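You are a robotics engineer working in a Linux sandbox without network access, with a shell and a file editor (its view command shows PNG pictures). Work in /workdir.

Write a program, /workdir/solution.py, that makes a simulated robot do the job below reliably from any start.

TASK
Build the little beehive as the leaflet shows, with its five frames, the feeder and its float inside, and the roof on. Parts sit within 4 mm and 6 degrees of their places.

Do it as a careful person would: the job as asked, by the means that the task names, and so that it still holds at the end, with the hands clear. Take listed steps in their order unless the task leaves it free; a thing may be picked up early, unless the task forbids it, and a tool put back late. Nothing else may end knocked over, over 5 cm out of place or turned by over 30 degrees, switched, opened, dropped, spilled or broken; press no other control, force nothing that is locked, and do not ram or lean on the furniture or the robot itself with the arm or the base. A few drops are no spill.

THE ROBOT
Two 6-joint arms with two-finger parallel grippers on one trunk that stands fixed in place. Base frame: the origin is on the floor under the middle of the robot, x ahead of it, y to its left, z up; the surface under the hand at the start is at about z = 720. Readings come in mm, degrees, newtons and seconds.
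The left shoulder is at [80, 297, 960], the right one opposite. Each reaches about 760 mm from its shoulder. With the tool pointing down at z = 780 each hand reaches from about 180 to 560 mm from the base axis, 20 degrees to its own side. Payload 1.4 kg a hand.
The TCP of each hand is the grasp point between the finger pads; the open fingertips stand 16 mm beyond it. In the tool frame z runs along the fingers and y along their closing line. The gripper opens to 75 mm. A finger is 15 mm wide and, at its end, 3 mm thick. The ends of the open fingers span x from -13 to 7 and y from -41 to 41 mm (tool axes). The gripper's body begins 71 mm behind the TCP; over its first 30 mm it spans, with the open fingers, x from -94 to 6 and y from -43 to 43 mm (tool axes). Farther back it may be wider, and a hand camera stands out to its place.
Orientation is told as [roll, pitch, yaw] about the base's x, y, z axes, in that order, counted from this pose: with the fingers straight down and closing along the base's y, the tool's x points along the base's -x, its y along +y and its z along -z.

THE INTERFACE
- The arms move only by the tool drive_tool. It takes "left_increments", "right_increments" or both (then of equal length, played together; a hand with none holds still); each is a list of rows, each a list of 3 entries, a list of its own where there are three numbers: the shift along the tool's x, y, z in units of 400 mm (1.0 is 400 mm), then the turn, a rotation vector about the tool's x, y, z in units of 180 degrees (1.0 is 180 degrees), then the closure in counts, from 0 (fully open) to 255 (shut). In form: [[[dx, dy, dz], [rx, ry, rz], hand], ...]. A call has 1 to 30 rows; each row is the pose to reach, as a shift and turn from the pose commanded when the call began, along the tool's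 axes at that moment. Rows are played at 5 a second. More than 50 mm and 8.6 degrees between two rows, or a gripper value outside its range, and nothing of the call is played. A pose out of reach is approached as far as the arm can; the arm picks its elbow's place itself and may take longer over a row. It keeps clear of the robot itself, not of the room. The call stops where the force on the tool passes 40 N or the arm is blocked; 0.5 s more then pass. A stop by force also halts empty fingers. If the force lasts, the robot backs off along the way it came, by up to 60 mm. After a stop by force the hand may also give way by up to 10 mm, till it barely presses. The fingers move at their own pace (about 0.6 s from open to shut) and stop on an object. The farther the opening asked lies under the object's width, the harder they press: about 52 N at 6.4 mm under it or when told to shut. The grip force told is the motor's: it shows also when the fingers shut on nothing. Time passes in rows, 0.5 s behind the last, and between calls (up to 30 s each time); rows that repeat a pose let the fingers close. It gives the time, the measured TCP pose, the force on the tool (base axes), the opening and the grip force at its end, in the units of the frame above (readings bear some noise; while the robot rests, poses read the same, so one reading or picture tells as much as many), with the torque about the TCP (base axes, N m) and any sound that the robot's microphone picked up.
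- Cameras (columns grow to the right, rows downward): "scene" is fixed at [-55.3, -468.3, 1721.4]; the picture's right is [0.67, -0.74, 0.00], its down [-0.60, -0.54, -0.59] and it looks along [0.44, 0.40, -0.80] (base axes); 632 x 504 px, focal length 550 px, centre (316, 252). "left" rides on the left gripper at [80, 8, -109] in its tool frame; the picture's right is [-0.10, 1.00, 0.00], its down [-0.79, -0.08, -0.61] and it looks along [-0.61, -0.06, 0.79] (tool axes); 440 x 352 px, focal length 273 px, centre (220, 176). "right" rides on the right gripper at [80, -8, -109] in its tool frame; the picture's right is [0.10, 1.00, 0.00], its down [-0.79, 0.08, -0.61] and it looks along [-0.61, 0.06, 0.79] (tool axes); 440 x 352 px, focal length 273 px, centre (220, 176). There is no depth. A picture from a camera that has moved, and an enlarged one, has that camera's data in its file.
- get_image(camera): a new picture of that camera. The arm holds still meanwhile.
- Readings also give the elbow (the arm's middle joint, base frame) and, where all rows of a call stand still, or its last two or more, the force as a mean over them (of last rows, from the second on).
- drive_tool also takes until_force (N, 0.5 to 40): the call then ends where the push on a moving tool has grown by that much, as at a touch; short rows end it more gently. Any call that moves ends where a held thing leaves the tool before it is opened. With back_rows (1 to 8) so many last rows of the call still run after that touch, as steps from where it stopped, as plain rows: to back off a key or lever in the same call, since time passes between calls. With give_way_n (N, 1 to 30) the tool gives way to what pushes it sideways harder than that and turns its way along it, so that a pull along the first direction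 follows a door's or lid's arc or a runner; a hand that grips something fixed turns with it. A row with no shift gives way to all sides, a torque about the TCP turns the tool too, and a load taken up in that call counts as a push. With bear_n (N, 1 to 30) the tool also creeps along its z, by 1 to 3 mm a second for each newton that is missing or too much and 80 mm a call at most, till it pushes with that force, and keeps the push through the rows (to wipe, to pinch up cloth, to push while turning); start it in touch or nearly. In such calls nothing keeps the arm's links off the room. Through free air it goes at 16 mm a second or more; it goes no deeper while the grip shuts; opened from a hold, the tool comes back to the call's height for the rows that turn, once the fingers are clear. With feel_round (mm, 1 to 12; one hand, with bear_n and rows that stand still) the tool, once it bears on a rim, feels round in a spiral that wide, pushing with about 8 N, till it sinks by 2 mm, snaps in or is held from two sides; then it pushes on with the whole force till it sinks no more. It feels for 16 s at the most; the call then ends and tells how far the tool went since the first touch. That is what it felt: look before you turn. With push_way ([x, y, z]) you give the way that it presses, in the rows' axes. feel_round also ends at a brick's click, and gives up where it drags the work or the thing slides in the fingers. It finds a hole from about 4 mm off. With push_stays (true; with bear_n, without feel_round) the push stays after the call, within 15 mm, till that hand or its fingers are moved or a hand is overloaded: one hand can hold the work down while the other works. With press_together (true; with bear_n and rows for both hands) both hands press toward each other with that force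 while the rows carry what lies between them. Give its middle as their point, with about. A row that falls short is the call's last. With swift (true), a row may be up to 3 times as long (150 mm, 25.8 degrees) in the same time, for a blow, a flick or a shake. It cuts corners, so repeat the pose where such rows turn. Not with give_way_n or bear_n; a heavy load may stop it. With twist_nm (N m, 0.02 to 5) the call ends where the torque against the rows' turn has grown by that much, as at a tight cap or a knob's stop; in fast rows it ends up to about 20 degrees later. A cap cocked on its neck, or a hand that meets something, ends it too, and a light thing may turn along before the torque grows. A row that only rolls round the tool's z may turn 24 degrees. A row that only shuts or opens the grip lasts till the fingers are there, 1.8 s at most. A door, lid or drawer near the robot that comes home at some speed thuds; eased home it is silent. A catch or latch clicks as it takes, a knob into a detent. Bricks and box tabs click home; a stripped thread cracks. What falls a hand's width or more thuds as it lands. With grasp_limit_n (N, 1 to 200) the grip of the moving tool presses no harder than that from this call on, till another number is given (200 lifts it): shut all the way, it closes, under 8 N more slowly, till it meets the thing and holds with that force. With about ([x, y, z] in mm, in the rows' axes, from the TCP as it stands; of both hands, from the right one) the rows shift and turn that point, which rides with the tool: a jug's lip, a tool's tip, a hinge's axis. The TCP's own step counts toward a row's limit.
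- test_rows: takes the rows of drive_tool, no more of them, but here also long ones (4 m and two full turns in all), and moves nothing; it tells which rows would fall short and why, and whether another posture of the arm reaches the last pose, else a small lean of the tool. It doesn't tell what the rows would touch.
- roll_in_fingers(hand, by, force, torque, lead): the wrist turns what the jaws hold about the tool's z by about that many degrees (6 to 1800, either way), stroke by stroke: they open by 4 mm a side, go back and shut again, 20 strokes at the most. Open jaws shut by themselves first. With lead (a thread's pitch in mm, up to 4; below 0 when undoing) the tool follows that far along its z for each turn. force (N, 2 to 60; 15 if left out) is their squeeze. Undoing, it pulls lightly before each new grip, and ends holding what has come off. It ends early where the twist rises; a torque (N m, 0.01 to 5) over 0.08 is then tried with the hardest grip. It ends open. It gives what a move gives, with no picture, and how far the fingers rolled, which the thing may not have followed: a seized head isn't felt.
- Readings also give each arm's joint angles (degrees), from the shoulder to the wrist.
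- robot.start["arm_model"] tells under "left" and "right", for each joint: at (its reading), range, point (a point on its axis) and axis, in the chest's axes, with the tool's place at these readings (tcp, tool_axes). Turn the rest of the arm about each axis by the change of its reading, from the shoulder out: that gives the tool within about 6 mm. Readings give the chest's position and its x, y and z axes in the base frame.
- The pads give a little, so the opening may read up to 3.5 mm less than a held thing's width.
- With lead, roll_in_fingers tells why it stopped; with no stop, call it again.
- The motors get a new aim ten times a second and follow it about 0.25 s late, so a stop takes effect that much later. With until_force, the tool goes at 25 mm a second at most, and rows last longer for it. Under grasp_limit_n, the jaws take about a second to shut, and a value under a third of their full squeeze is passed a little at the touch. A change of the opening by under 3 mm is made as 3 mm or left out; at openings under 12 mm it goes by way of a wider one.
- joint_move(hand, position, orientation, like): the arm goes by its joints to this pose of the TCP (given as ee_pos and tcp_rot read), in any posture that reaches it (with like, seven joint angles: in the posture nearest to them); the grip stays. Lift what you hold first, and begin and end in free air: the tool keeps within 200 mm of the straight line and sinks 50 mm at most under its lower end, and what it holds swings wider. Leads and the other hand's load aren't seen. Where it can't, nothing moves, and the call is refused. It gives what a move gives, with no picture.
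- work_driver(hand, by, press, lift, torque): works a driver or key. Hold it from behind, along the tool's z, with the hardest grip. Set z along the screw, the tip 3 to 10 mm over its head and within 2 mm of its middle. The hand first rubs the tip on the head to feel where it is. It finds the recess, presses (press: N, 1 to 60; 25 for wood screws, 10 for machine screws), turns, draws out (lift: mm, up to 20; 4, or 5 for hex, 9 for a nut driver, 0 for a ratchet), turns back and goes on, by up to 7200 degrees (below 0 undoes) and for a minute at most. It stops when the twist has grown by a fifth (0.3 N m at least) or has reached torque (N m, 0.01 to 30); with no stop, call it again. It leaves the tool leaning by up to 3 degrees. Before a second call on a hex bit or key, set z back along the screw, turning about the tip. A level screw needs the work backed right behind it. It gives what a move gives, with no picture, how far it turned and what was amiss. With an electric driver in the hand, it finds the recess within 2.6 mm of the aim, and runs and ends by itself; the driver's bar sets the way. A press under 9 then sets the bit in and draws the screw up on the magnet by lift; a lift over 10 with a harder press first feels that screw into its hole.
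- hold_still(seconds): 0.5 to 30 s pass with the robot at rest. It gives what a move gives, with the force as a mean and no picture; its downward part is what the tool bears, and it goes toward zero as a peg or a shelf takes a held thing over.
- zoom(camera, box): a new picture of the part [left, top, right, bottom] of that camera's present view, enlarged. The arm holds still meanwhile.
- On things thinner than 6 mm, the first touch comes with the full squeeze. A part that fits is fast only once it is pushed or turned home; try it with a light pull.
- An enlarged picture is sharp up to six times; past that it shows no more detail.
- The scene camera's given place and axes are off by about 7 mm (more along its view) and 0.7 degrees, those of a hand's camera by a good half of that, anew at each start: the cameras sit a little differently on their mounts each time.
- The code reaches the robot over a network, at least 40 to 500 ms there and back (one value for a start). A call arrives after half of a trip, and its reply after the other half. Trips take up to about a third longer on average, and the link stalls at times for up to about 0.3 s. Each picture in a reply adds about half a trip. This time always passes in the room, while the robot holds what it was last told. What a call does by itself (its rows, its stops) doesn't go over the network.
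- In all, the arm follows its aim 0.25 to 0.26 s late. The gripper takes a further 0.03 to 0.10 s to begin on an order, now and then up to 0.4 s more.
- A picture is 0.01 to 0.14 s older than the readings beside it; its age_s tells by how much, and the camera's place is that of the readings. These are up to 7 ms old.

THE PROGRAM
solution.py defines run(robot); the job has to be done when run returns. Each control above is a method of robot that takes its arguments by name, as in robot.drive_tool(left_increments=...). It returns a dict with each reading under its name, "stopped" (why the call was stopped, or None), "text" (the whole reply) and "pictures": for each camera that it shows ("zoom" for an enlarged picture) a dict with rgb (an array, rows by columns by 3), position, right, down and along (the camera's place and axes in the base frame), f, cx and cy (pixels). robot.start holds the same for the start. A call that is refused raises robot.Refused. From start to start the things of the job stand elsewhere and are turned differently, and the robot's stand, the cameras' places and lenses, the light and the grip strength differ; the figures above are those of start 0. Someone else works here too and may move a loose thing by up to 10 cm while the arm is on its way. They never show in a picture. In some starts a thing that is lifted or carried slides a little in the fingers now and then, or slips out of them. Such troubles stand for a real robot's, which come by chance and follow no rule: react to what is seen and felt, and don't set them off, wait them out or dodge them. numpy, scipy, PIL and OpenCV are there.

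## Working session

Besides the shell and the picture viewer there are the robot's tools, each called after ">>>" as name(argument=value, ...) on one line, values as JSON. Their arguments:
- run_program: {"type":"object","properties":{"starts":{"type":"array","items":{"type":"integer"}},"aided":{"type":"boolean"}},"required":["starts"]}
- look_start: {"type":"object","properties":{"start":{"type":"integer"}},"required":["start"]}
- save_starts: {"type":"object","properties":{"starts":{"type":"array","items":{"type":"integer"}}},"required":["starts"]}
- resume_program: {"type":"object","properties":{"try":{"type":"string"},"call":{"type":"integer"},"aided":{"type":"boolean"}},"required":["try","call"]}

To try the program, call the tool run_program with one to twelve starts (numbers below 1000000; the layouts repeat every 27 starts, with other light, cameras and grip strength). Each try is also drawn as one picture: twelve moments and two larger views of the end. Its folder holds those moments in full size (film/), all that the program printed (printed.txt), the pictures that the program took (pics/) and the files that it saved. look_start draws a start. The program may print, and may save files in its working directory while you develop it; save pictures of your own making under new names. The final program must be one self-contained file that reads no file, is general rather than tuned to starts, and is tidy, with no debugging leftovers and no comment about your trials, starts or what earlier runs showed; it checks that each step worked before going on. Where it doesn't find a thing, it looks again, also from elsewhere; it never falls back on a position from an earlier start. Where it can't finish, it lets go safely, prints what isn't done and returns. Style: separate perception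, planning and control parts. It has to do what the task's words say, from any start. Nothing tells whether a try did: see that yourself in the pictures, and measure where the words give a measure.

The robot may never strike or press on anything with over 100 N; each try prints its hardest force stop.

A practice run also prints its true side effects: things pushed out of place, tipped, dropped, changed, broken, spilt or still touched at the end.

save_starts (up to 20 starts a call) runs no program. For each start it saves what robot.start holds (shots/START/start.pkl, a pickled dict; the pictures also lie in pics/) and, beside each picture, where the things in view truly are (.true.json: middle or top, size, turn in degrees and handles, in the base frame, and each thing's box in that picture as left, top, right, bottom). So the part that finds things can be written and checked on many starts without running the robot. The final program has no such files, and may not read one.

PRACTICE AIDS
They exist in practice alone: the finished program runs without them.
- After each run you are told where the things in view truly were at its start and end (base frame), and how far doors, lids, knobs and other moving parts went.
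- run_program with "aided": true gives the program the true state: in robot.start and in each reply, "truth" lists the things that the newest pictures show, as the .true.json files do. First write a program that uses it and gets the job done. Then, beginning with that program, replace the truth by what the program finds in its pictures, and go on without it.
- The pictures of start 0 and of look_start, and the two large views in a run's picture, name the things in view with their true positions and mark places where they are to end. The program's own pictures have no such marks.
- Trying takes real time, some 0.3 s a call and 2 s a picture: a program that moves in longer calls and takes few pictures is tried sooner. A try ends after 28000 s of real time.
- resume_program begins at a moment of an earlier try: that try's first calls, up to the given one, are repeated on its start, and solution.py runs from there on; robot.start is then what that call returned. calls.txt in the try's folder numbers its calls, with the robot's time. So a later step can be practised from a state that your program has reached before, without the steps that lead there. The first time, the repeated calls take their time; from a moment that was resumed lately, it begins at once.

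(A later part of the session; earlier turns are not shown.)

>>> run_program(starts=[2], aided=true)

```text
start 2: the program ran to its end; ended at 382 s after 223 calls; force stops 0; side effects: none; picture: runs/015_start2/film.png
truly, at the start (base frame, mm): hive floor middle [441.0, 185.0, 785.0], turned 97.0 degrees; hive end wall middle [475.0, 580.0, 785.0], turned -90.0 degrees; hive end wall middle [475.0, 543.0, 785.0], turned -90.0 degrees; hive front wall middle [475.0, 500.0, 785.0], turned 0.0 degrees; hive back wall middle [475.0, 447.0, 785.0], turned 0.0 degrees; notched runner middle [475.0, 403.0, 743.0], turned 0.0 degrees; notched runner middle [475.0, 370.0, 743.0], turned 0.0 degrees; comb frame middle [505.0, 28.0, 774.0], turned -90.0 degrees; comb frame middle [505.0, -12.0, 774.0], turned -90.0 degrees; comb frame middle [505.0, -52.0, 774.0], turned -90.0 degrees; comb frame middle [505.0, -92.0, 774.0], turned -90.0 degrees; comb frame middle [505.0, -132.0, 774.0], turned -90.0 degrees; syrup feeder middle [505.0, -172.0, 774.0], turned -90.0 degrees; feeder float middle [291.0, -266.0, 726.0], turned 158.0 degrees; entrance block middle [291.0, 600.0, 735.0], turned 76.0 degrees; crown board middle [513.0, 765.0, 734.0], turned 152.0 degrees
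truly, at the end (base frame, mm): hive floor middle [343.0, 166.0, 785.0], turned -144.0 degrees; hive end wall middle [440.0, 213.0, 792.0], turned -144.0 degrees; hive end wall middle [269.0, 88.0, 792.0], turned -144.0 degrees; hive front wall middle [313.0, 207.0, 792.0], turned 36.0 degrees; hive back wall middle [394.0, 94.0, 792.0], turned -144.0 degrees; notched runner middle [475.0, 403.0, 743.0], turned 0.0 degrees; notched runner middle [475.0, 370.0, 743.0], turned 0.0 degrees; comb frame middle [505.0, 28.0, 774.0], turned -90.0 degrees; comb frame middle [505.0, -12.0, 774.0], turned -90.0 degrees; comb frame middle [505.0, -52.0, 774.0], turned -90.0 degrees; comb frame middle [505.0, -92.0, 774.0], turned -90.0 degrees; comb frame middle [505.0, -132.0, 774.0], turned -90.0 degrees; syrup feeder middle [505.0, -172.0, 774.0], turned -90.0 degrees; feeder float middle [291.0, -266.0, 726.0], turned 158.0 degrees; crown board middle [513.0, 765.0, 734.0], turned 152.0 degrees; feed hole cork middle [293.0, -74.0, 732.0], turned -32.0 degrees
  0.19  0.16  0.36  0.11]
98 in hand 9.3 [-0.88 -0.14  2.48  0.21 -0.07  0.07]
104 align [-1.74  1.34 -2.31  0.06  0.59 -0.04] 0.20
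107 align [-1.38 -1.2  -0.01 -0.07  0.15  0.02] 0.18
110 align [-0.79  0.69  0.36 -0.13  0.14  0.39] 0.17
113 align [-0.16  0.32 -0.07  0.02 -0.12  0.05] 0.16
116 pushed [  1.19   0.33 109.67   0.26  -0.29  -0.06]
119 down [ 1.65  0.97  0.13  0.56 -0.26  0.03]
123 placed [ 1.6   0.73  0.14  0.07 -0.23 -0.15] [(np.float64(0.7971276117959208), np.int64(69)), (np.float64(0.8660421363200141), np.int64(95))]
123 == checkpoint end wall 2 t=227
123 plan end wall 2 left 7
129 reach end wall 2 [-1.2  -0.57  0.24  0.03 -0.04  0.4 ]
131 reach end wall 2 [ 0.26 -0.2  -0.04  0.   -0.08  0.22]
134 in hand 9.3 [ 0.18  0.05  0.45 -0.03 -0.13  0.05]
140 align [-3.67 -0.63 -1.11 -0.3   0.74  0.3 ] 0.33
143 align [-1.87  0.34 -0.95  0.21  0.3   0.3 ] 0.29
146 align [ 1.9   0.65  0.87 -0.06 -0.19 -0.05] 0.26
149 align [-1.33 -3.67 -2.87 -0.32  0.16 -0.29] 0.24
152 align [ 2.17  1.59  2.24  0.35 -0.27 -0.24] 0.22
155 pushed [  0.76   0.47 109.4    0.35  -0.23  -0.27]
158 down [ 0.44 -0.08  0.95  0.12 -0.18 -0.12]
162 placed [-0.08 -0.06  0.15  0.21 -0.12 -0.12] [(np.float64(0.7501415673649868), np.int64(53)), (np.float64(0.8870976133274387), np.int64(80))]
162 == checkpoint back wall t=279
162 plan back wall left 2
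169 reach back wall [-0.74 -0.99  0.47  0.22 -0.05  0.13]
171 reach back wall [ 0.78 -0.54  0.58 -0.02  0.42 -0.11]
174 in hand 9.5 [ 1.04 -0.01  1.99 -0.07 -0.07 -0.02]
180 align [-0.06 -1.83 -1.87 -0.51 -0.45  0.4 ] 0.37
183 align [ 0.56 -0.21 -1.14  0.19 -0.05 -0.1 ] 0.31
186 pushed [  0.23   0.03 109.65   0.18   0.01  -0.1 ]
189 down [ 0.78  0.02  1.92  0.17  0.19 -0.1 ]
193 placed [ 1.13 -0.4   0.44 -0.13 -0.25 -0.12] [(np.float64(0.6767154569080976), np.int64(180)), (np.float64(0.8573104182507305), np.int64(246))]
193 == checkpoint front wall t=321
193 plan front wall left 7
199 reach front wall [-1.82 -0.68 -1.03  0.07  0.28  0.37]
201 reach front wall [ 0.32  0.13  0.77  0.23 -0.1  -0.32]
204 in hand 9.5 [ 0.78  0.02  1.15 -0.22 -0.12  0.14]
210 align [-3.39  1.4  -1.41  0.17  1.01 -0.18] 0.48
213 align [ 0.37  0.02 -0.4   0.27  0.13  0.01] 0.42
216 pushed [ -0.03  -0.93 108.89  -0.07  -0.09   0.03]
219 down [-4.48 -1.49  1.17 -0.55  2.77  0.48]
223 placed [-0.33 -1.36 -0.09 -0.66 -0.49  0.08] [(np.float64(0.5360299814195507), np.int64(152)), (np.float64(0.6004367448281354), np.int64(60))]
223 == checkpoint entrance block t=361
```

```bash
cd /workdir; wc -l src/*.py dev/*.py; ls runs
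```

```text
   150 src/m1_base.py
   183 src/m2_shapes.py
   206 src/m3_belief.py
   243 src/m4_track.py
   203 src/m5_search.py
   138 src/m6_plan.py
   137 src/m7_steps.py
   183 src/m8_site.py
    97 src/m9_hand.py
    95 src/ma_scout.py
   279 src/mb_build.py
    54 dev/ba.py
    21 dev/colstat.py
    27 dev/dbg.py
     9 dev/fing.py
     8 dev/k2.py
    47 dev/k3.py
    16 dev/kfit.py
    50 dev/kin0.py
    49 dev/lab.py
   143 dev/meas.py
     5 dev/ov.py
    39 dev/pgeo.py
    45 dev/rec.py
    14 dev/room.py
    12 dev/sheet.py
     7 dev/show.py
    15 dev/t1.py
     6 dev/t10.py
    15 dev/t11.py
    25 dev/t2.py
    31 dev/t3.py
    11 dev/t4.py
    15 dev/t5.py
    29 dev/t6.py
    44 dev/t7.py
    14 dev/t8.py
    15 dev/t9.py
     9 dev/top.py
    12 dev/track.py
  2701 total
002_start0
003_start0
004_start0
005_start0
006_start1
006_start5
006_start6
006_start8
007_start6
008_start6
009_start5
010_start6
011_start6
012_start6
013_start6
014_start6
015_start2
```

```bash
cd /workdir; cat src/m1_base.py src/m2_shapes.py
```

```text
"""Builds the little beehive with two arms.

Parts of this file, in order: geometry, the kit's shapes, perception (belief, tracking, search),
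planning, control, and the job itself. Units are mm, degrees (radians in twists) and seconds.
"""
import functools
import itertools

import cv2
import numpy as np
from scipy import sparse
from scipy.sparse import csgraph

# ======================================================================================
# Geometry: poses are 4x4 matrices, twists are (shift, rotation vector)
# ======================================================================================

TABLE = 720.0
SIDES = ("left", "right")
DEG = np.pi / 180


def step(twist):
    T = np.eye(4)
    T[:3, :3] = cv2.Rodrigues(np.array(twist[3:], float))[0]
    T[:3, 3] = twist[:3]
    return T


def twist_of(T):
    R = T[:3, :3]
    axis = np.array([R[2, 1] - R[1, 2], R[0, 2] - R[2, 0], R[1, 0] - R[0, 1]]) / 2
    if np.trace(R) < 2.999:
        axis = cv2.Rodrigues(np.ascontiguousarray(R))[0].ravel()
    return np.r_[T[:3, 3], axis]


def shift(x=0.0, y=0.0, z=0.0):
    T = np.eye(4)
    T[:3, 3] = x, y, z
    return T


def turn(axis, degrees):
    """Turn about the axis 'x', 'y' or 'z'; an array of angles gives an array of poses."""
    i, j = {"x": (1, 2), "y": (2, 0), "z": (0, 1)}[axis]
    angle = np.asarray(degrees, float) * DEG
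    T = np.tile(np.eye(4), angle.shape + (1, 1))
    T[..., i, i] = T[..., j, j] = np.cos(angle)
    T[..., j, i] = np.sin(angle)
    T[..., i, j] = -np.sin(angle)
    return T


def inv(T):
    out = np.eye(4)
    out[:3, :3] = T[:3, :3].T
    out[:3, 3] = -T[:3, 3] @ T[:3, :3]
    return out


def moved(T, points):
    return np.asarray(points, float) @ T[:3, :3].T + T[:3, 3]


def adjoint(T):
    """Takes a twist in the axes of T to one in the base frame."""
    R, (x, y, z) = T[:3, :3], T[:3, 3]
    A = np.zeros((6, 6))
    A[:3, :3] = A[3:, 3:] = R
    A[:3, 3:] = np.array([[0, -z, y], [z, 0, -x], [-y, x, 0]]) @ R
    return A


def gap(A, B):
    """Distance (mm) and angle (degrees) between two poses."""
    twist = twist_of(inv(A) @ B)
    return np.linalg.norm(twist[:3]), np.linalg.norm(twist[3:]) / DEG


def between(A, B, mm, degrees):
    """Poses on the straight way from A (left out) to B, in steps of at most this size."""
    distance, angle = gap(A, B)
    count = max(1, int(np.ceil(max(distance / mm, angle / degrees))))
    twist = twist_of(inv(A) @ B)
    return [A @ step(twist * k / count) for k in range(1, count + 1)]


def yaw_of(T):
    return np.arctan2(T[1, 0], T[0, 0]) / DEG


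def on_table(x, y, yaw=0.0):
    """A pose on the table; arrays give an array of poses."""
    T = turn("z", yaw)
    T[..., 0, 3], T[..., 1, 3], T[..., 2, 3] = x, y, TABLE
    return T


def lifted(T, height):
    return shift(0, 0, height) @ T


DOWN = turn("y", 180)


def pose_from_reading(position, rpy):
    return shift(*position) @ turn("z", rpy[2]) @ turn("y", rpy[1]) @ turn("x", rpy[0]) @ DOWN


# The arm: each joint as (offset from the one before, axis); the fingers lie beside the roll axis.
UPPER_ARM, FOREARM, ELBOW_OFFSET, WRIST, HAND, HAND_OFFSET = 264.0, 245.0, 60.0, 73.9, 166.5, 44.0
JOINTS = (((0, 0, 0), "z"), ((20, 0, 0), "y"), ((0, 0, UPPER_ARM), "y"),
          ((-ELBOW_OFFSET, 0, FOREARM), "y"), ((0, 0, WRIST), "x"), ((0, 0, 0), "z"))
SHOULDER = {"left": np.array([60.0, 300.0, 960.0]), "right": np.array([60.0, -300.0, 960.0])}
JOINT_LOW = np.array([-110.0, -88.0, 26.0, -88.0, -88.0, -118.0])
JOINT_HIGH = np.array([110.0, 118.0, 175.0, 88.0, 88.0, 118.0])


def link_poses(base, angles):
    """The poses of the six links and, last, of the tool."""
    poses = [base]
    for (offset, axis), angle in zip(JOINTS, angles):
        poses.append(poses[-1] @ shift(*offset) @ turn(axis, angle))
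    return poses[1:] + [poses[-1] @ shift(HAND_OFFSET, 0, HAND)]


def joint_angles(side, tool):
    """Joint angles for one tool pose or many; the arm is stretched toward what is out of reach."""
    across, fingers, position = (np.moveaxis(tool[..., :3, k], -1, 0) for k in (0, 2, 3))
    x, y, z = (position[k] - HAND * fingers[k] - HAND_OFFSET * across[k] - SHOULDER[side][k] for k in range(3))
    pan = np.arctan2(y, x)
    cos, sin = np.cos(pan), np.sin(pan)
    swing = np.arcsin(np.clip(sin * fingers[0] - cos * fingers[1], -1, 1))
    pitch = np.arctan2(cos * fingers[0] + sin * fingers[1], fingers[2]) % (2 * np.pi)
    out = np.hypot(x, y) - JOINTS[1][0][0] - WRIST * np.sin(pitch)
    up = z - WRIST * np.cos(pitch)
    lower = np.hypot(FOREARM, ELBOW_OFFSET)
    bend = np.arccos(np.clip((out ** 2 + up ** 2 - UPPER_ARM ** 2 - lower ** 2) / (2 * UPPER_ARM * lower), -1, 1))
    lift = np.arctan2(out, up) - np.arctan2(lower * np.sin(bend), UPPER_ARM + lower * np.cos(bend))
    elbow = bend + np.arctan2(ELBOW_OFFSET, FOREARM)
    radial, sideways = cos * across[0] + sin * across[1], cos * across[1] - sin * across[0]
    roll = np.arctan2(np.cos(swing) * sideways + np.sin(swing) * (np.sin(pitch) * radial + np.cos(pitch) * across[2]),
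                      np.cos(pitch) * radial - np.sin(pitch) * across[2])
    return np.stack([pan, lift, elbow, pitch - lift - elbow, swing, roll], -1) / DEG


def slack(angles):
    """How many degrees the tightest joint has left; the elbow's last ones count half, as they add little reach."""
    return np.minimum((angles - JOINT_LOW) * [1, 1, 0.5, 1, 1, 1], JOINT_HIGH - angles).min(-1)
from m1_base import *

# ======================================================================================
# Shapes of the kit and of the robot: unions of boxes. A part's origin is the middle of its
# foot, x runs along it, z is up. The hive's front is its -y side.
# ======================================================================================

# Colour of a top and of a side face as (red - green, blue - green, brightness), all logarithmic
# and counted from the table's colour, and the spread of the first two.
MATERIALS = {
    "table": ((0, 0, 0), (0, 0, -0.5), 0.045),
    "white": ((-0.04, 0.03, 0.33), (0, -0.02, -0.22), 0.05),
    "blue": ((-0.35, 0.34, -0.19), (-0.28, 0.30, -0.67), 0.08),
    "wood": ((0.31, -0.23, -0.35), (0.34, -0.28, -0.72), 0.06),
    "pine": ((0.15, -0.35, 0.07), (0.19, -0.39, -0.54), 0.065),
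    "cork": ((0.21, -0.31, 0.0), (0.24, -0.35, -0.55), 0.065),
    "comb": ((0.33, -0.84, -1.0), (0.33, -0.84, -1.3), 0.16),
    "green": ((-0.63, -0.36, -0.26), (-0.49, -0.38, -1.04), 0.11),
    "felt": ((-0.26, -0.11, -0.41), (-0.25, -0.11, -0.56), 0.055),
    "red": ((0.74, -0.05, -0.25), (0.75, -0.09, -0.65), 0.11),
    "steel": ((0.0, 0.03, 0.1), (0.12, -0.07, -0.8), 0.13),
    "robot": ((-0.05, 0.09, -0.8), (-0.05, 0.09, -1.1), 0.07),
}
MATERIAL = {name: k for k, name in enumerate(MATERIALS)}
COLOUR = np.array([m[:2] for m in MATERIALS.values()], np.float32)
COLOUR_SPREAD = np.array([m[2] for m in MATERIALS.values()], np.float32)
SAMPLE_STEP = 1.5


class Shape:
    """Boxes, and samples of the edges that a camera can see on them."""

    def __init__(self, boxes, lines=None):
        corners = np.array([b[:3] for b in boxes], float)
        self.low, self.high = corners.min(2), corners.max(2)
        self.material = np.array([MATERIAL[b[3]] for b in boxes])
        self.bounds = np.array([self.low.min(0), self.high.max(0)])
        self.middle = self.bounds.mean(0)
        self.corners = np.array(list(itertools.product(*self.bounds.T)))
        runs = list(self._box_edges()) if lines is None else [self._line(*line) for line in lines]
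        runs = [run for run in runs if len(run[0])]
        self.points = np.concatenate([run[0] for run in runs] + [np.zeros((0, 3))])
        self.along = np.concatenate([np.tile(run[1], (len(run[0]), 1)) for run in runs] + [np.zeros((0, 3))])
        self.edge = np.repeat(np.arange(len(runs)), [len(run[0]) for run in runs]).astype(int)

    @staticmethod
    def _line(a, b):
        a, b = np.array(a, float), np.array(b, float)
        length = np.linalg.norm(b - a)
        count = max(1, round(length / SAMPLE_STEP))
        return a + np.outer((np.arange(count) + 0.5) / count, b - a), (b - a) / length

    def _box_edges(self):
        """The stretches of the boxes' edges where the surface of the union bends."""
        for low, high in zip(self.low, self.high):
            for axis, su, sv in itertools.product(range(3), (-1, 1), (-1, 1)):
                u, v = np.eye(3)[(axis + 1) % 3] * su, np.eye(3)[(axis + 2) % 3] * sv
                start = np.where(u + v > 0, high, low)
                points, along = self._line(start, np.where(np.arange(3) == axis, high, start))
                beside, other, across = (self.distance(points + 0.05 * d) <= 0 for d in (u - v, v - u, u + v))
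                convex, concave = ~(beside | other | across), across & (beside != other)
                rounding = 0.15 * (u + v) * convex[:, None]
                yield (points - rounding)[convex | concave], along

    def distance(self, points):
        """Distance of points from the shape, below zero inside."""
        out = np.maximum(self.low - points[:, None], points[:, None] - self.high)
        return (np.linalg.norm(np.maximum(out, 0), axis=2) + np.minimum(out.max(2), 0)).min(1)


def block(half_x, half_y, z, material):
    return [((-half_x, half_x), (-half_y, half_y), z, material)]


def mirrored(boxes, axes):
    for axis in axes:
        k = "xy".index(axis)
        boxes = boxes + [b[:k] + ((-b[k][0], -b[k][1]),) + b[k + 1:] for b in boxes]
    return boxes


def ring(radius, z, sides=24):
    rim = moved_ring(radius, z, sides)
    return list(zip(rim, np.roll(rim, 1, axis=0)))


def moved_ring(radius, z, sides):
    return turn("z", np.arange(sides) * 360 / sides)[:, :3] @ [radius, 0, z, 1]


def disc(radius, z, material):
    return [b for a in np.arange(9, 90, 12) * DEG for b in block(radius * np.cos(a), radius * np.sin(a), z, material)]


FLOOR_TOP, POST_TOP, WALL_HEIGHT = 14.7, 129.7, 115.0
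END_WALL_X, LONG_WALL_Y, SLOT_Y = 106.3, 76.3, 12.05
LEDGE_TOP, SLOT_BOTTOM, NOTCH_BOTTOM, LUG_BOTTOM = 87.9, 76.0, 20.0, 85.5


def floor_boxes():
    z = (FLOOR_TOP, POST_TOP)
    post = [((101.3, 117), (71.3, 87), z, "wood"), ((95.4, 101.3), (81.7, 87), z, "wood"),
            ((111.7, 117), (65.4, 71.3), z, "wood"), ((95.4, 100.7), (65.4, 70.7), z, "wood")]
    holder = [((40.6, 47.9), (-101, -83.5), (FLOOR_TOP, 30.3), "wood"),
              ((34.3, 40.6), (-101, -95.9), (FLOOR_TOP, 30.3), "wood")]
    landing = [((-70, 70), (-125.2, -87), (0, FLOOR_TOP), "wood")]
    return block(117, 87, (0, FLOOR_TOP), "wood") + landing + mirrored(post, "xy") + mirrored(holder, "x")


def long_wall_boxes(material):
    z = (68.5, LEDGE_TOP)
    ledge = [((-92.5, 92.5), (-9.9, -5), z, "pine"), ((-92.5, 92.5), (-18, -14.2), z, "pine"),
             ((-90.7, 90.7), (-14.2, -9.9), (z[0], SLOT_BOTTOM), "pine")]
    return block(99, 5, (0, WALL_HEIGHT), material) + ledge + mirrored([((90.7, 92.5), (-14.2, -9.9), z, "pine")], "x")


def runner_boxes():
    teeth = [((max(-90, x - 7.2), min(90, x + 7.2)), (-1.9, 1.9), (NOTCH_BOTTOM, 30), "steel") for x in range(-90, 91, 30)]
    return block(90, 1.9, (0, NOTCH_BOTTOM), "steel") + teeth


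SHAPES = {
    "floor": Shape(floor_boxes()),
    "end wall": Shape(block(69, 5, (0, WALL_HEIGHT), "white")),
    "back wall": Shape(long_wall_boxes("white")),
    "front wall": Shape(long_wall_boxes("blue")),
    "entrance block": Shape(block(40, 6, (8.6, 30), "red") + mirrored([((10.2, 40), (-6, 6), (0, 8.6), "red")], "x")),
    "runner": Shape(runner_boxes()),
    "frame": Shape(block(69, 7, (LUG_BOTTOM, 93), "pine") + block(48, 1.5, (0, LUG_BOTTOM), "comb")
                   + mirrored([((48, 55), (-10, 10), (0, 84.6), "pine")], "x")),
    "feeder": Shape(block(52, 8, (0, 3), "green") + mirrored([((-55, 55), (8, 11), (0, 93), "green")], "y")
                    + mirrored([((52, 55), (-8, 8), (0, 93), "green"), ((55, 69), (-7, 7), (LUG_BOTTOM, 93), "green")], "x")),
    "float": Shape(block(48, 6, (0, 12), "pine")),
    "crown board": Shape(block(116, 86, (6, 11.3), "pine") + mirrored([((43.2, 56.8), (-60, 60), (11.3, 28), "wood")], "x")),
    "cork": Shape(disc(17, (12, 24), "cork") + disc(12, (0, 12), "cork"), ring(17, 24) + ring(17, 12)),
    "roof": Shape(block(127, 97, (0, 50), "felt") + block(83.5, 8.6, (50, 68), "wood")),
    "wall rack": Shape([((-113, 113), (-13.7, 141.3), (0, 35.5), "wood")]),
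    "runner rack": Shape([((-104, 104), (-10.5, 44), (0, 17.5), "wood")]),
    "frame rack": Shape([((-69, 69), (-220.4, 18.7), (0, 17.3), "wood")]),
}

# What stands in each rack: name, kind and the place of its slot.
RACKS = {
    "wall rack": [("back wall", "back wall", 0), ("front wall", "front wall", 53.1),
                  ("end wall 1", "end wall", 90.3), ("end wall 2", "end wall", 127.4)],
    "runner rack": [("runner 1", "runner", 0), ("runner 2", "runner", 33)],
    "frame rack": [(f"frame {k + 1}", "frame", -40.05 * k) for k in range(5)] + [("feeder", "feeder", -200.25)],
}
RACK_SEAT = 8.0
# Counted from the runner rack: the bench's front edge, and the space that is left to the leaflet and the props.
BENCH_FRONT = -250.0
BACKDROP = Shape([((125 + 0.45 * z, 600), (-560, 60), (z, z + 50), "table") for z in range(0, 300, 50)]
                 + [((230, 600), (-900, -560), (0, 300), "table")], [])
SMALL = ("entrance block", "float", "cork")
LOOSE = ("floor", "roof", "crown board") + SMALL
KIND = {name: kind for slots in RACKS.values() for name, kind, _ in slots} | {name: name for name in LOOSE}


def finger_thickness(height):
    return 3.2 + 0.21 * height if height < 28 else min(30.0, 9.1 + 0.5 * (height - 28))


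def finger_shape(sign):
    """A finger in tool axes, counted from its pad: a stack of boxes, with its straight edges as lines."""
    heights = (0, 2, 4, 7, 10, 14, 18, 23, 28, 35, 43, 52, 61, 75, 87)
    boxes = [((-6.5 - 0.95 * (a + b) / 2 if b <= 61 else -94, 6.5), (0, sign * finger_thickness((a + b) / 2)),
              (16 - b, 16 - a), "robot") for a, b in zip(heights, heights[1:])]
    return Shape(boxes, [])


FINGERS = {sign: finger_shape(sign) for sign in (-1, 1)}
PALM = Shape([((-94, 9), (-44, 44), (-105, -62), "robot"), ((-80, -8), (-36, 36), (-200, -105), "robot"),
              ((-150, -80), (-36, 36), (-200, -130), "robot"), ((-14, 72), (-10, 10), (-136, -116), "robot"),
              ((68, 102), (-24, 24), (-138, -103), "robot")], [])
LINKS = {1: Shape([((-40, 40), (-45, 45), (-45, UPPER_ARM + 40), "robot")], []),
         2: Shape([((-100, 35), (-45, 45), (-40, 60), "robot"), ((-92, -28), (-36, 36), (60, FOREARM + 35), "robot")], []),
         3: Shape([((-45, 45), (-45, 45), (-35, WRIST + 35), "robot")], [])}
TRUNK = Shape([((-80, 161), (-428, 428), (796, 860), "robot"), ((-72, -18), (-27, 27), (860, 1500), "robot")]
              + mirrored([((10, 110), (250, 350), (860, 1000), "robot")], "y"), [])


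def hand_shapes(tool, opening):
    return [(PALM, tool)] + [(FINGERS[sign], tool @ shift(0, sign * opening / 2, 0)) for sign in (-1, 1)]
```

```bash
cd /workdir; cat src/m3_belief.py src/m4_track.py
```

```text
from m2_shapes import *

# ======================================================================================
# Perception 1: the belief. One Kalman filter holds the poses of all things and cameras and
# the errors of both arms, so that every picture improves all of them.
# ======================================================================================


def spread(mm, degrees):
    """Standard deviations of a twist; each argument is one number or three."""
    return np.r_[np.broadcast_to(mm, 3), np.broadcast_to(degrees, 3) * DEG]


class Node:
    """A pose that is counted from a parent: another node, an arm's tool, or the base frame (None)."""

    def __init__(self, name, shape, parent, local, index):
        self.name, self.shape, self.parent, self.local, self.index = name, shape, parent, local, index
        self.lost = False

    @property
    def pose(self):
        return self.local if self.parent is None else self.parent.pose @ self.local

    @property
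    def middle(self):
        return moved(self.pose, self.shape.middle)

    @property
    def corners(self):
        return moved(self.pose, self.shape.corners)

    @property
    def line(self):
        """This node and the nodes that it rides on."""
        return [self] + (self.parent.line if isinstance(self.parent, Node) else [])

    def jacobian(self, size):
        J = np.zeros((6, size)) if self.parent is None else self.parent.jacobian(size)
        J[:, self.index] += adjoint(self.pose)
        return J


class ArmModel:
    """Where an arm truly is, given its reading: offsets, sag and backlash of its joints."""

    # Rows: fixed offset, sag under the hand's weight, backlash, and a rest that changes as the arm moves.
    EXPECTED = np.array([[0] * 6, [0, 0.4, 0, 1.5, 2.0, 1.0], [0, 0, 0, 0.1, 0.1, 0.05], [0] * 6])
    SPREAD = np.array([[2.0] * 6, [0, 0.8, 0.8, 1.2, 1.5, 1.5], [0, 0.05, 0.05, 0.08, 0.08, 0.08], [0.11] + [0.08] * 5])
    PAN_PLAY = 0.16
    HAND_MASS_AT = (-40, 0, -110)
    USUAL_LEVERS = np.array([0, 1.3, 1.1, 0.25, 0, 0])

    def __init__(self, belief, side, reading, mount):
        self.side, self.name = side, side
        self.base = belief.add_node(side + " base", None, None, shift(*SHOULDER[side]), spread(5, 1.0))
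        self.errors, self.index = self.EXPECTED.copy(), belief.add_states(self.SPREAD.ravel())
        self.mount = mount
        self.camera = belief.add_node(side + " camera", None, self, mount, spread(3, 0.4))
        self.reading, self.opening = reading, 75.0
        self.refresh()

    def refresh(self):
        self.links, self.levers = self.predict(self.reading)
        self.pose = self.links[-1]

    def predict(self, reading):
        angles = joint_angles(self.side, reading)
        links = link_poses(shift(*SHOULDER[self.side]), angles)
        mass = moved(links[-1], self.HAND_MASS_AT)
        torque = np.array([np.cross(mass - T[:3, 3], [0, 0, -1]) @ T[:3, "xyz".index(axis)]
                           for T, (_, axis) in zip(links, JOINTS)])
        levers = np.array([np.ones(6), torque / 300, np.tanh(torque / 3), np.ones(6)])
        return link_poses(self.base.pose, angles + (levers * self.errors).sum(0)), levers

    def command_for(self, tool):
        """The reading at which the tool truly stands at this pose."""
        reading = tool
        for _ in range(3):
            reading = reading @ inv(self.predict(reading)[0][-1]) @ tool
        return reading

    def slack(self, tools):
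        """How many degrees the tightest joint has left at one true tool pose or many."""
        angles = joint_angles(self.side, shift(*SHOULDER[self.side]) @ inv(self.base.pose) @ np.asarray(tools))
        return slack(angles - self.errors[0] - self.USUAL_LEVERS * self.errors[1])

    def jacobian(self, size):
        J = self.base.jacobian(size)
        axes = np.array([adjoint(T)[:, 3 + "xyz".index(axis)] for T, (_, axis) in zip(self.links, JOINTS)]).T
        J[:, self.index] += np.tile(axes, 4) * self.levers.ravel() * DEG
        return J

    def shapes(self):
        return hand_shapes(self.pose, self.opening) + [(shape, self.links[k]) for k, shape in LINKS.items()]


def camera_pose(picture):
    T = shift(*picture["position"])
    u, _, v = np.linalg.svd(np.array([picture["right"], picture["down"], picture["along"]]).T)
    T[:3, :3] = u @ v
    return T


def tool_reading(reply, side):
    return pose_from_reading(reply[side + "_ee_pos"], reply[side + "_tcp_rot"])


class Belief:
    IN_RACK = spread((0.7, 0.3, 0.2), (0.3, 0.05, 0.1))

    def __init__(self, start):
        self.cov = np.zeros((0, 0))
        self.nodes, self.things, self.arms = [], {}, {}
        pictures = start["pictures"]
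        self.cameras = {"scene": self.add_node("scene camera", None, None, camera_pose(pictures["scene"]), spread(6, 0.6))}
        for side in SIDES:
            reading = tool_reading(start, side)
            self.arms[side] = ArmModel(self, side, reading, inv(reading) @ camera_pose(pictures[side]))
            self.cameras[side] = self.arms[side].camera
        for name in (*RACKS, *LOOSE):
            root = self.things[name] = self.add_node(name, SHAPES[name], None, np.eye(4), np.zeros(6))
            root.lost = True
            for part, kind, y in RACKS.get(name, ()):
                self.things[part] = self.add_node(part, SHAPES[kind], root, shift(0, y, RACK_SEAT), self.IN_RACK)

    def add_states(self, deviations):
        old = len(self.cov)
        self.cov = np.pad(self.cov, (0, len(deviations)))
        self.cov[old:, old:] = np.diag(np.square(deviations))
        return slice(old, len(self.cov))

    def add_node(self, name, shape, parent, local, deviations):
        self.nodes.append(Node(name, shape, parent, local, self.add_states(deviations)))
        return self.nodes[-1]

    def known(self):
        return [thing for thing in self.things.values() if not any(node.lost for node in thing.line)]

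    def family(self, thing):
        """The thing and all that rides on it."""
        return [other for other in self.things.values() if thing in other.line]

    def put(self, thing, parent, local, deviations):
        """Sets a thing at a new pose, forgetting what was known of it."""
        thing.parent, thing.local, thing.lost = parent, local, False
        self.cov[thing.index] = self.cov[:, thing.index] = 0
        self.loosen(thing, deviations)

    def loosen(self, node, deviations, frame=np.eye(4)):
        """The node may have moved by this much along and about a frame that is given in its own axes."""
        A = adjoint(frame)
        self.cov[node.index, node.index] += A @ np.diag(np.square(deviations)) @ A.T

    def attach(self, thing, parent):
        """From now on the thing moves with this parent."""
        size, pose = len(self.cov), thing.pose
        F = np.eye(size)
        F[thing.index] = adjoint(inv(pose)) @ (thing.jacobian(size) - (0 if parent is None else parent.jacobian(size)))
        self.cov = F @ self.cov @ F.T
        thing.parent, thing.local = parent, pose if parent is None else inv(parent.pose) @ pose

    def correct(self, change):
        for node in self.nodes:
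            node.local = node.local @ step(change[node.index])
        for arm in self.arms.values():
            arm.errors = arm.errors + change[arm.index].reshape(4, 6)
            arm.refresh()

    def arm_moved(self, side, readings, slow=False, jolt=0.0):
        """Follows an arm through these readings; jolt (degrees) is what a contact or a load may add."""
        arm = self.arms[side]
        travel = np.diff(joint_angles(side, np.array([arm.reading, *readings])), axis=0)
        keep = np.exp(-np.abs(travel).sum(0) / 15 - 0.03 * (0.5 + np.abs(travel).sum()))
        play = arm.errors[3, 0]
        for pan in travel[:, 0]:
            play = np.clip(play - pan, -arm.PAN_PLAY, arm.PAN_PLAY)
        keep[0] = 0.8 * np.exp(-np.abs(travel[:, 0]).sum() / 0.4)
        arm.errors[3] *= keep
        arm.errors[3, 0] = 0.8 * play if slow else 0.0
        rest = slice(arm.index.stop - 6, arm.index.stop)
        self.cov[rest] *= keep[:, None]
        self.cov[:, rest] *= keep
        self.cov[rest, rest] += np.diag(arm.SPREAD[3] ** 2 * (1 - keep ** 2) + jolt ** 2)
        arm.reading = readings[-1]
        arm.refresh()

    def observe(self, thing, other, expected, deviations, frame=np.eye(4)):
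        """The thing is known to stand so, counted from the other node; an infinite deviation says nothing."""
        size, known = len(self.cov), np.isfinite(deviations)
        A = adjoint(inv(frame))[known]
        D = A @ adjoint(inv(thing.pose)) @ (thing.jacobian(size) - other.jacobian(size))
        gain = self.cov @ D.T @ np.linalg.inv(D @ self.cov @ D.T + np.diag(deviations[known] ** 2))
        self.correct(gain @ A @ twist_of(inv(thing.pose) @ other.pose @ expected))
        self.cov -= gain @ D @ self.cov
        self.cov = (self.cov + self.cov.T) / 2

    def doubt(self, thing, other):
        """Largest standard deviation (mm) of the thing's corners as seen from the other node."""
        size = len(self.cov)
        D = adjoint(inv(thing.pose)) @ (thing.jacobian(size) - other.jacobian(size))
        A = np.array([adjoint(shift(*-corner))[:3] for corner in thing.shape.corners]) @ D
        return float(np.sqrt(np.einsum("cin,nm,cim->ci", A, self.cov, A, optimize=True).max()))

    def robot_shapes(self):
        return [(TRUNK, np.eye(4))] + [part for arm in self.arms.values() for part in arm.shapes()]
from m3_belief import *

# ======================================================================================
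# Perception 2: tracking. The shapes' edges are laid over a picture, matched to edges of the
# right colours, and the belief is corrected by what is left between them.
# ======================================================================================


def colour_features(rgb):
    r, g, b = np.moveaxis(np.log(rgb.astype(np.float32) + 12), -1, 0)
    return np.stack([r - g, b - g, (r + g + b) / 3], -1)


def sample(image, uv):
    flat = (uv.reshape(len(uv), -1, 2) - 0.5).astype(np.float32)
    values = cv2.remap(image, flat[..., 0], flat[..., 1], cv2.INTER_LINEAR, borderMode=cv2.BORDER_REPLICATE)
    return values.reshape(uv.shape[:-1] + image.shape[2:])


def cast(shapes, origin, rays):
    """For each ray: how far it gets, which shape it hits (-1: none), the material, and 1 if a side face."""
    depth = np.where(rays[:, 2] < -1e-3, (TABLE - 2 - origin[2]) / np.minimum(rays[:, 2], -1e-3), 1e5)
    owner, material, side = np.full(len(rays), -1), np.zeros(len(rays), int), np.zeros(len(rays), int)
    for k, (shape, T) in enumerate(shapes):
        start, inverse = (origin - T[:3, 3]) @ T[:3, :3], 1 / (T[:3, :3].T @ rays.T + 1e-12)
        a, b = (shape.bounds - start)[..., None] * inverse
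        leave = np.maximum(a, b).min(0)
        near = np.nonzero((np.minimum(a, b).max(0) < np.minimum(leave, depth)) & (leave > 0))[0]
        if not len(near):
            continue
        a, b = ((corner - start).T[..., None] * inverse[:, None, near] for corner in (shape.low, shape.high))
        enter = np.minimum(a, b)
        reach = enter.max(0)
        reach[(reach > np.maximum(a, b).min(0)) | (reach < 0)] = 1e9
        box, column = reach.argmin(0), np.arange(len(near))
        closer = reach[box, column] < depth[near]
        hit, box, column = near[closer], box[closer], column[closer]
        depth[hit], owner[hit], material[hit] = reach[box, column], k, shape.material[box]
        side[hit] = np.abs(T[2, enter[:, box, column].argmax(0)]) < 0.6
    return depth, owner, material, side


class Picture:
    """A picture with its camera, which may be shrunk for coarse work."""

    def __init__(self, camera, rgb, focal, centre, table_colour):
        self.camera, self.rgb, self.focal, self.centre = camera, rgb, focal, np.array(centre, float)
        self.size = np.array(rgb.shape[1::-1])
        self.table_colour = table_colour
        self.smooth = cv2.GaussianBlur(rgb.astype(np.float32), (0, 0), 0.7)

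    def shrunk(self, factor):
        width, height = self.size // factor
        small = cv2.resize(self.rgb[:height * factor, :width * factor], (width, height), interpolation=cv2.INTER_AREA)
        return self if factor == 1 else Picture(self.camera, small, self.focal / factor, self.centre / factor, self.table_colour)

    def colours(self, uv):
        return colour_features(sample(self.smooth, uv)) - self.table_colour

    def project(self, points):
        local = moved(inv(self.camera.pose), points)
        depth = np.maximum(local[..., 2], 1e-3)
        return self.centre + self.focal * local[..., :2] / depth[..., None], depth

    def inside(self, uv, margin=0):
        return ((uv > margin) & (uv < self.size - margin)).all(-1)

    def rays(self, uv):
        """Rays through pixels, scaled so that the way along them is the depth."""
        return np.c_[(uv - self.centre) / self.focal, np.ones(len(uv))] @ self.camera.pose[:3, :3].T

    def cast(self, shapes, uv):
        return cast(shapes, self.camera.pose[:3, 3], self.rays(uv))

    def pixels(self, spacing, low=(0, 0), high=None):
        high = self.size if high is None else high
        return np.stack(np.meshgrid(*(np.arange(a + spacing / 2, b, spacing) for a, b in zip(low, high))), -1)


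def colour_misfit(colours, material, side):
    """Squared distance in hue from a material, in units of its spread, which is wider in the shade."""
    expected = COLOUR[material, side]
    shade = 1 + 1.6 * np.maximum(np.minimum(expected[..., 2], -0.5) - 0.15 - colours[..., 2], 0)
    return ((colours[..., :2] - expected[..., :2]) ** 2).sum(-1) / (COLOUR_SPREAD[material] * shade) ** 2


class Edges:
    """The edge samples that should show in a picture, and the edges found across each of them."""

    SPACING, ASIDE, REACH = 5.0, 1.8, 13

    def __init__(self, picture, things, shapes):
        self.picture = picture
        columns = [self._samples(k, thing) for k, thing in enumerate(things)]
        self.thing, self.edge, self.points, self.uv, self.depth, self.normal = (np.concatenate(c) for c in zip(*columns))
        self.keep(picture.cast(shapes, self.uv)[0] > self.depth - 1.2)
        sides = [picture.cast(shapes, self.uv + sign * self.ASIDE * self.normal) for sign in (-1, 1)]
        owner, self.material, self.side = (np.stack([s[k] for s in sides], 1) for k in (1, 2, 3))
        contrast = np.diff(COLOUR[self.material, self.side], axis=1)[:, 0]
        self.keep((owner == self.thing[:, None]).any(1) & (self.material != MATERIAL["robot"]).all(1)
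                  & ((np.abs(contrast).max(1) > 0.12) | (owner < 0).any(1)))
        if len(self.uv):
            self._find_candidates()

    def keep(self, mask):
        for name, value in vars(self).items():
            if isinstance(value, np.ndarray):
                setattr(self, name, value[mask])

    def _samples(self, k, thing):
        shape, T = thing.shape, thing.pose
        points = moved(T, shape.points)
        uv, depth = self.picture.project(points)
        along = self.picture.project(points + SAMPLE_STEP * shape.along @ T[:3, :3].T)[0] - uv
        length = np.linalg.norm(along, axis=1) + 1e-9
        shown = (depth > 30) & self.picture.inside(uv, 5) & (points[:, 2] > TABLE + 2)
        chosen = shown & (np.diff(np.cumsum(np.minimum(length, self.SPACING) * shown) // self.SPACING, prepend=0) > 0)
        normal = (along / length[:, None])[:, ::-1] * [1, -1]
        return np.full(chosen.sum(), k), (shape.edge + 1000 * k)[chosen], points[chosen], uv[chosen], depth[chosen], normal[chosen]

    def _find_candidates(self):
        """Across each sample: where the picture has edges, and how well the colours on both sides fit."""
        across = np.arange(-self.REACH - 2, self.REACH + 2.1, 0.5)
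        along = self.normal[:, ::-1] * [-1, 1]
        uv = self.uv[:, None] + across[:, None] * self.normal[:, None]
        profile = sum(sample(self.picture.smooth, uv + d * along[:, None]) for d in (-1.5, 0, 1.5)) / 3
        slope = np.linalg.norm(profile[:, 2:] - profile[:, :-2], axis=2)
        before, middle, after = slope[:, 2:-4], slope[:, 3:-3], slope[:, 4:-2]
        strength = middle / (profile[:, 4:-4].mean(2) + 25)
        peak = (middle > before) & (middle >= after) & (strength > 0.025)
        self.offsets = across[4:-4] + 0.25 * (before - after) / np.minimum(before - 2 * middle + after, -1e-6) * peak
        colours = colour_features(profile) - self.picture.table_colour
        both = colours[:, :-8], colours[:, 8:]
        fit = peak * np.minimum(strength / 0.07, 1)
        for k, colour in enumerate(both):
            material, side = self.material[:, k, None], self.side[:, k, None]
            fit = fit * np.maximum(np.exp(-colour_misfit(colour, material, side) / 5), np.where(material == 0, 0.3, 0.01))
        expected = np.diff(COLOUR[self.material, self.side][..., 2], axis=1)
        self.fit = fit * np.maximum(np.exp(-((both[1] - both[0])[..., 2] - expected) ** 2 / 0.5), 0.15)

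    def gradient(self):
        """How each sample moves across its edge (pixels) with a twist of its thing in the base frame."""
        C, picture = self.picture.camera.pose, self.picture
        local = np.c_[self.normal * picture.focal, -((self.uv - picture.centre) * self.normal).sum(1)]
        way = local / self.depth[:, None] @ C[:3, :3].T
        return np.c_[way, np.cross(self.points, way)]

    def match(self, expected, window):
        """The likeliest offset of each sample's edge near the expected one, and the trust in it."""
        weights = self.fit * np.exp(-0.5 * ((self.offsets - expected[:, None]) / window[:, None]) ** 2)
        total = weights.sum(1)
        return (weights * self.offsets).sum(1) / (total + 1e-9), total / (total + 0.06)


class Fit:
    """One picture fitted to the belief. The belief is changed at once; settle or undo ends the matter."""

    def __init__(self, belief, picture):
        self.belief, self.picture, self.things = belief, picture, belief.known()
        self.others = belief.robot_shapes()
        self.change = np.zeros(len(belief.cov))
        self.support, self.count, self.gain = np.zeros(len(self.things)), np.zeros(len(self.things), int), None

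    def run(self, trust=None):
        """Works from a shrunk picture and wide windows, where the belief is vague, down to the full one."""
        widest = np.inf
        for _ in range(6 if self.things else 0):
            reach = min(widest, self._vagueness())
            factor = int(np.clip(np.ceil(reach / 6), 1, 4))
            last = reach < 1.6 and self.gain is not None
            self._round(self.picture.shrunk(factor), reach / factor, trust)
            widest = min(reach / 2.2, 1.5 if factor == 1 else 6.0 * (factor - 1))
            if last or self.gain is None:
                break
        return self

    def _linearise(self):
        size = len(self.change)
        camera = self.picture.camera.jacobian(size)
        D = np.concatenate([thing.jacobian(size) - camera for thing in self.things])
        return D, D @ self.belief.cov @ D.T

    def _vagueness(self):
        """Standard deviation (pixels) of where the vaguest thing in view shows."""
        D, S = self._linearise()
        worst = 0.0
        for k, thing in enumerate(self.things):
            middle = thing.middle
            uv, depth = self.picture.project(middle)
            if self.picture.inside(uv, -60) and depth > 30:
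                A = self.picture.camera.pose[:3, :2].T @ adjoint(shift(*-middle))[:3] * self.picture.focal / depth
                worst = max(worst, np.sqrt(np.diag(A @ S[6 * k:6 * k + 6, 6 * k:6 * k + 6] @ A.T).max()))
        return 1.5 * worst + 1

    def _round(self, picture, widest, trust):
        edges = Edges(picture, self.things, [(thing.shape, thing.pose) for thing in self.things] + self.others)
        self.edges, self.count = edges, np.bincount(edges.thing, minlength=len(self.things))
        if len(edges.uv) < 6:
            return
        D, S = self._linearise()
        A = np.zeros((len(edges.uv), len(D)))
        np.put_along_axis(A, 6 * edges.thing[:, None] + np.arange(6), edges.gradient(), 1)
        window = np.clip(1.5 * np.sqrt(np.maximum(((A @ S) * A).sum(1), 0)) + 1, 1, min(widest, 7))
        shared = (0.25 ** 2 + (0.12 * picture.focal / edges.depth) ** 2) / 2
        used = 1 if trust is None else trust[edges.thing]
        done, twists = D @ self.change, np.zeros(len(D))
        for _ in range(9):
            offsets, matched = edges.match(A @ twists, window)
            weights = used * matched / (np.maximum(window, 0.7) ** 2 / 2 + np.bincount(edges.edge, matched)[edges.edge] * shared)
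            H = A.T @ (A * weights[:, None])
            inverse = np.linalg.inv(np.eye(len(D)) + H @ S)
            pull = inverse @ (A.T @ (weights * offsets) + H @ done)
            twists = S @ pull - done
            window = np.maximum(window * 0.76, 0.75)
        self.matched = edges.match(A @ twists, np.maximum(window, 0.9))[1]
        self.support = np.bincount(edges.thing, self.matched, len(self.things)) / np.maximum(self.count, 1)
        change = self.belief.cov @ (D.T @ pull)
        self.belief.correct(change - self.change)
        self.change, self.gain = change, (D, inverse @ H)

    def seen(self, things):
        """The share of these things' edge samples that found an edge, and how many there were."""
        chosen = np.array([thing in things for thing in self.things], bool)
        count = self.count[chosen].sum()
        return (self.support * self.count)[chosen].sum() / max(count, 1), count

    def shows(self, things):
        share, count = self.seen(things)
        return count >= 10 and share >= 0.5

    def denies(self, things):
        share, count = self.seen(things)
        return count >= 10 and share < 0.5

    def undo(self):
        self.belief.correct(-self.change)
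        self.change, self.gain = np.zeros_like(self.change), None

    def settle(self):
        if self.gain is not None:
            D, K = self.gain
            B = self.belief.cov @ D.T
            self.belief.cov -= B @ ((K + K.T) / 2) @ B.T
```

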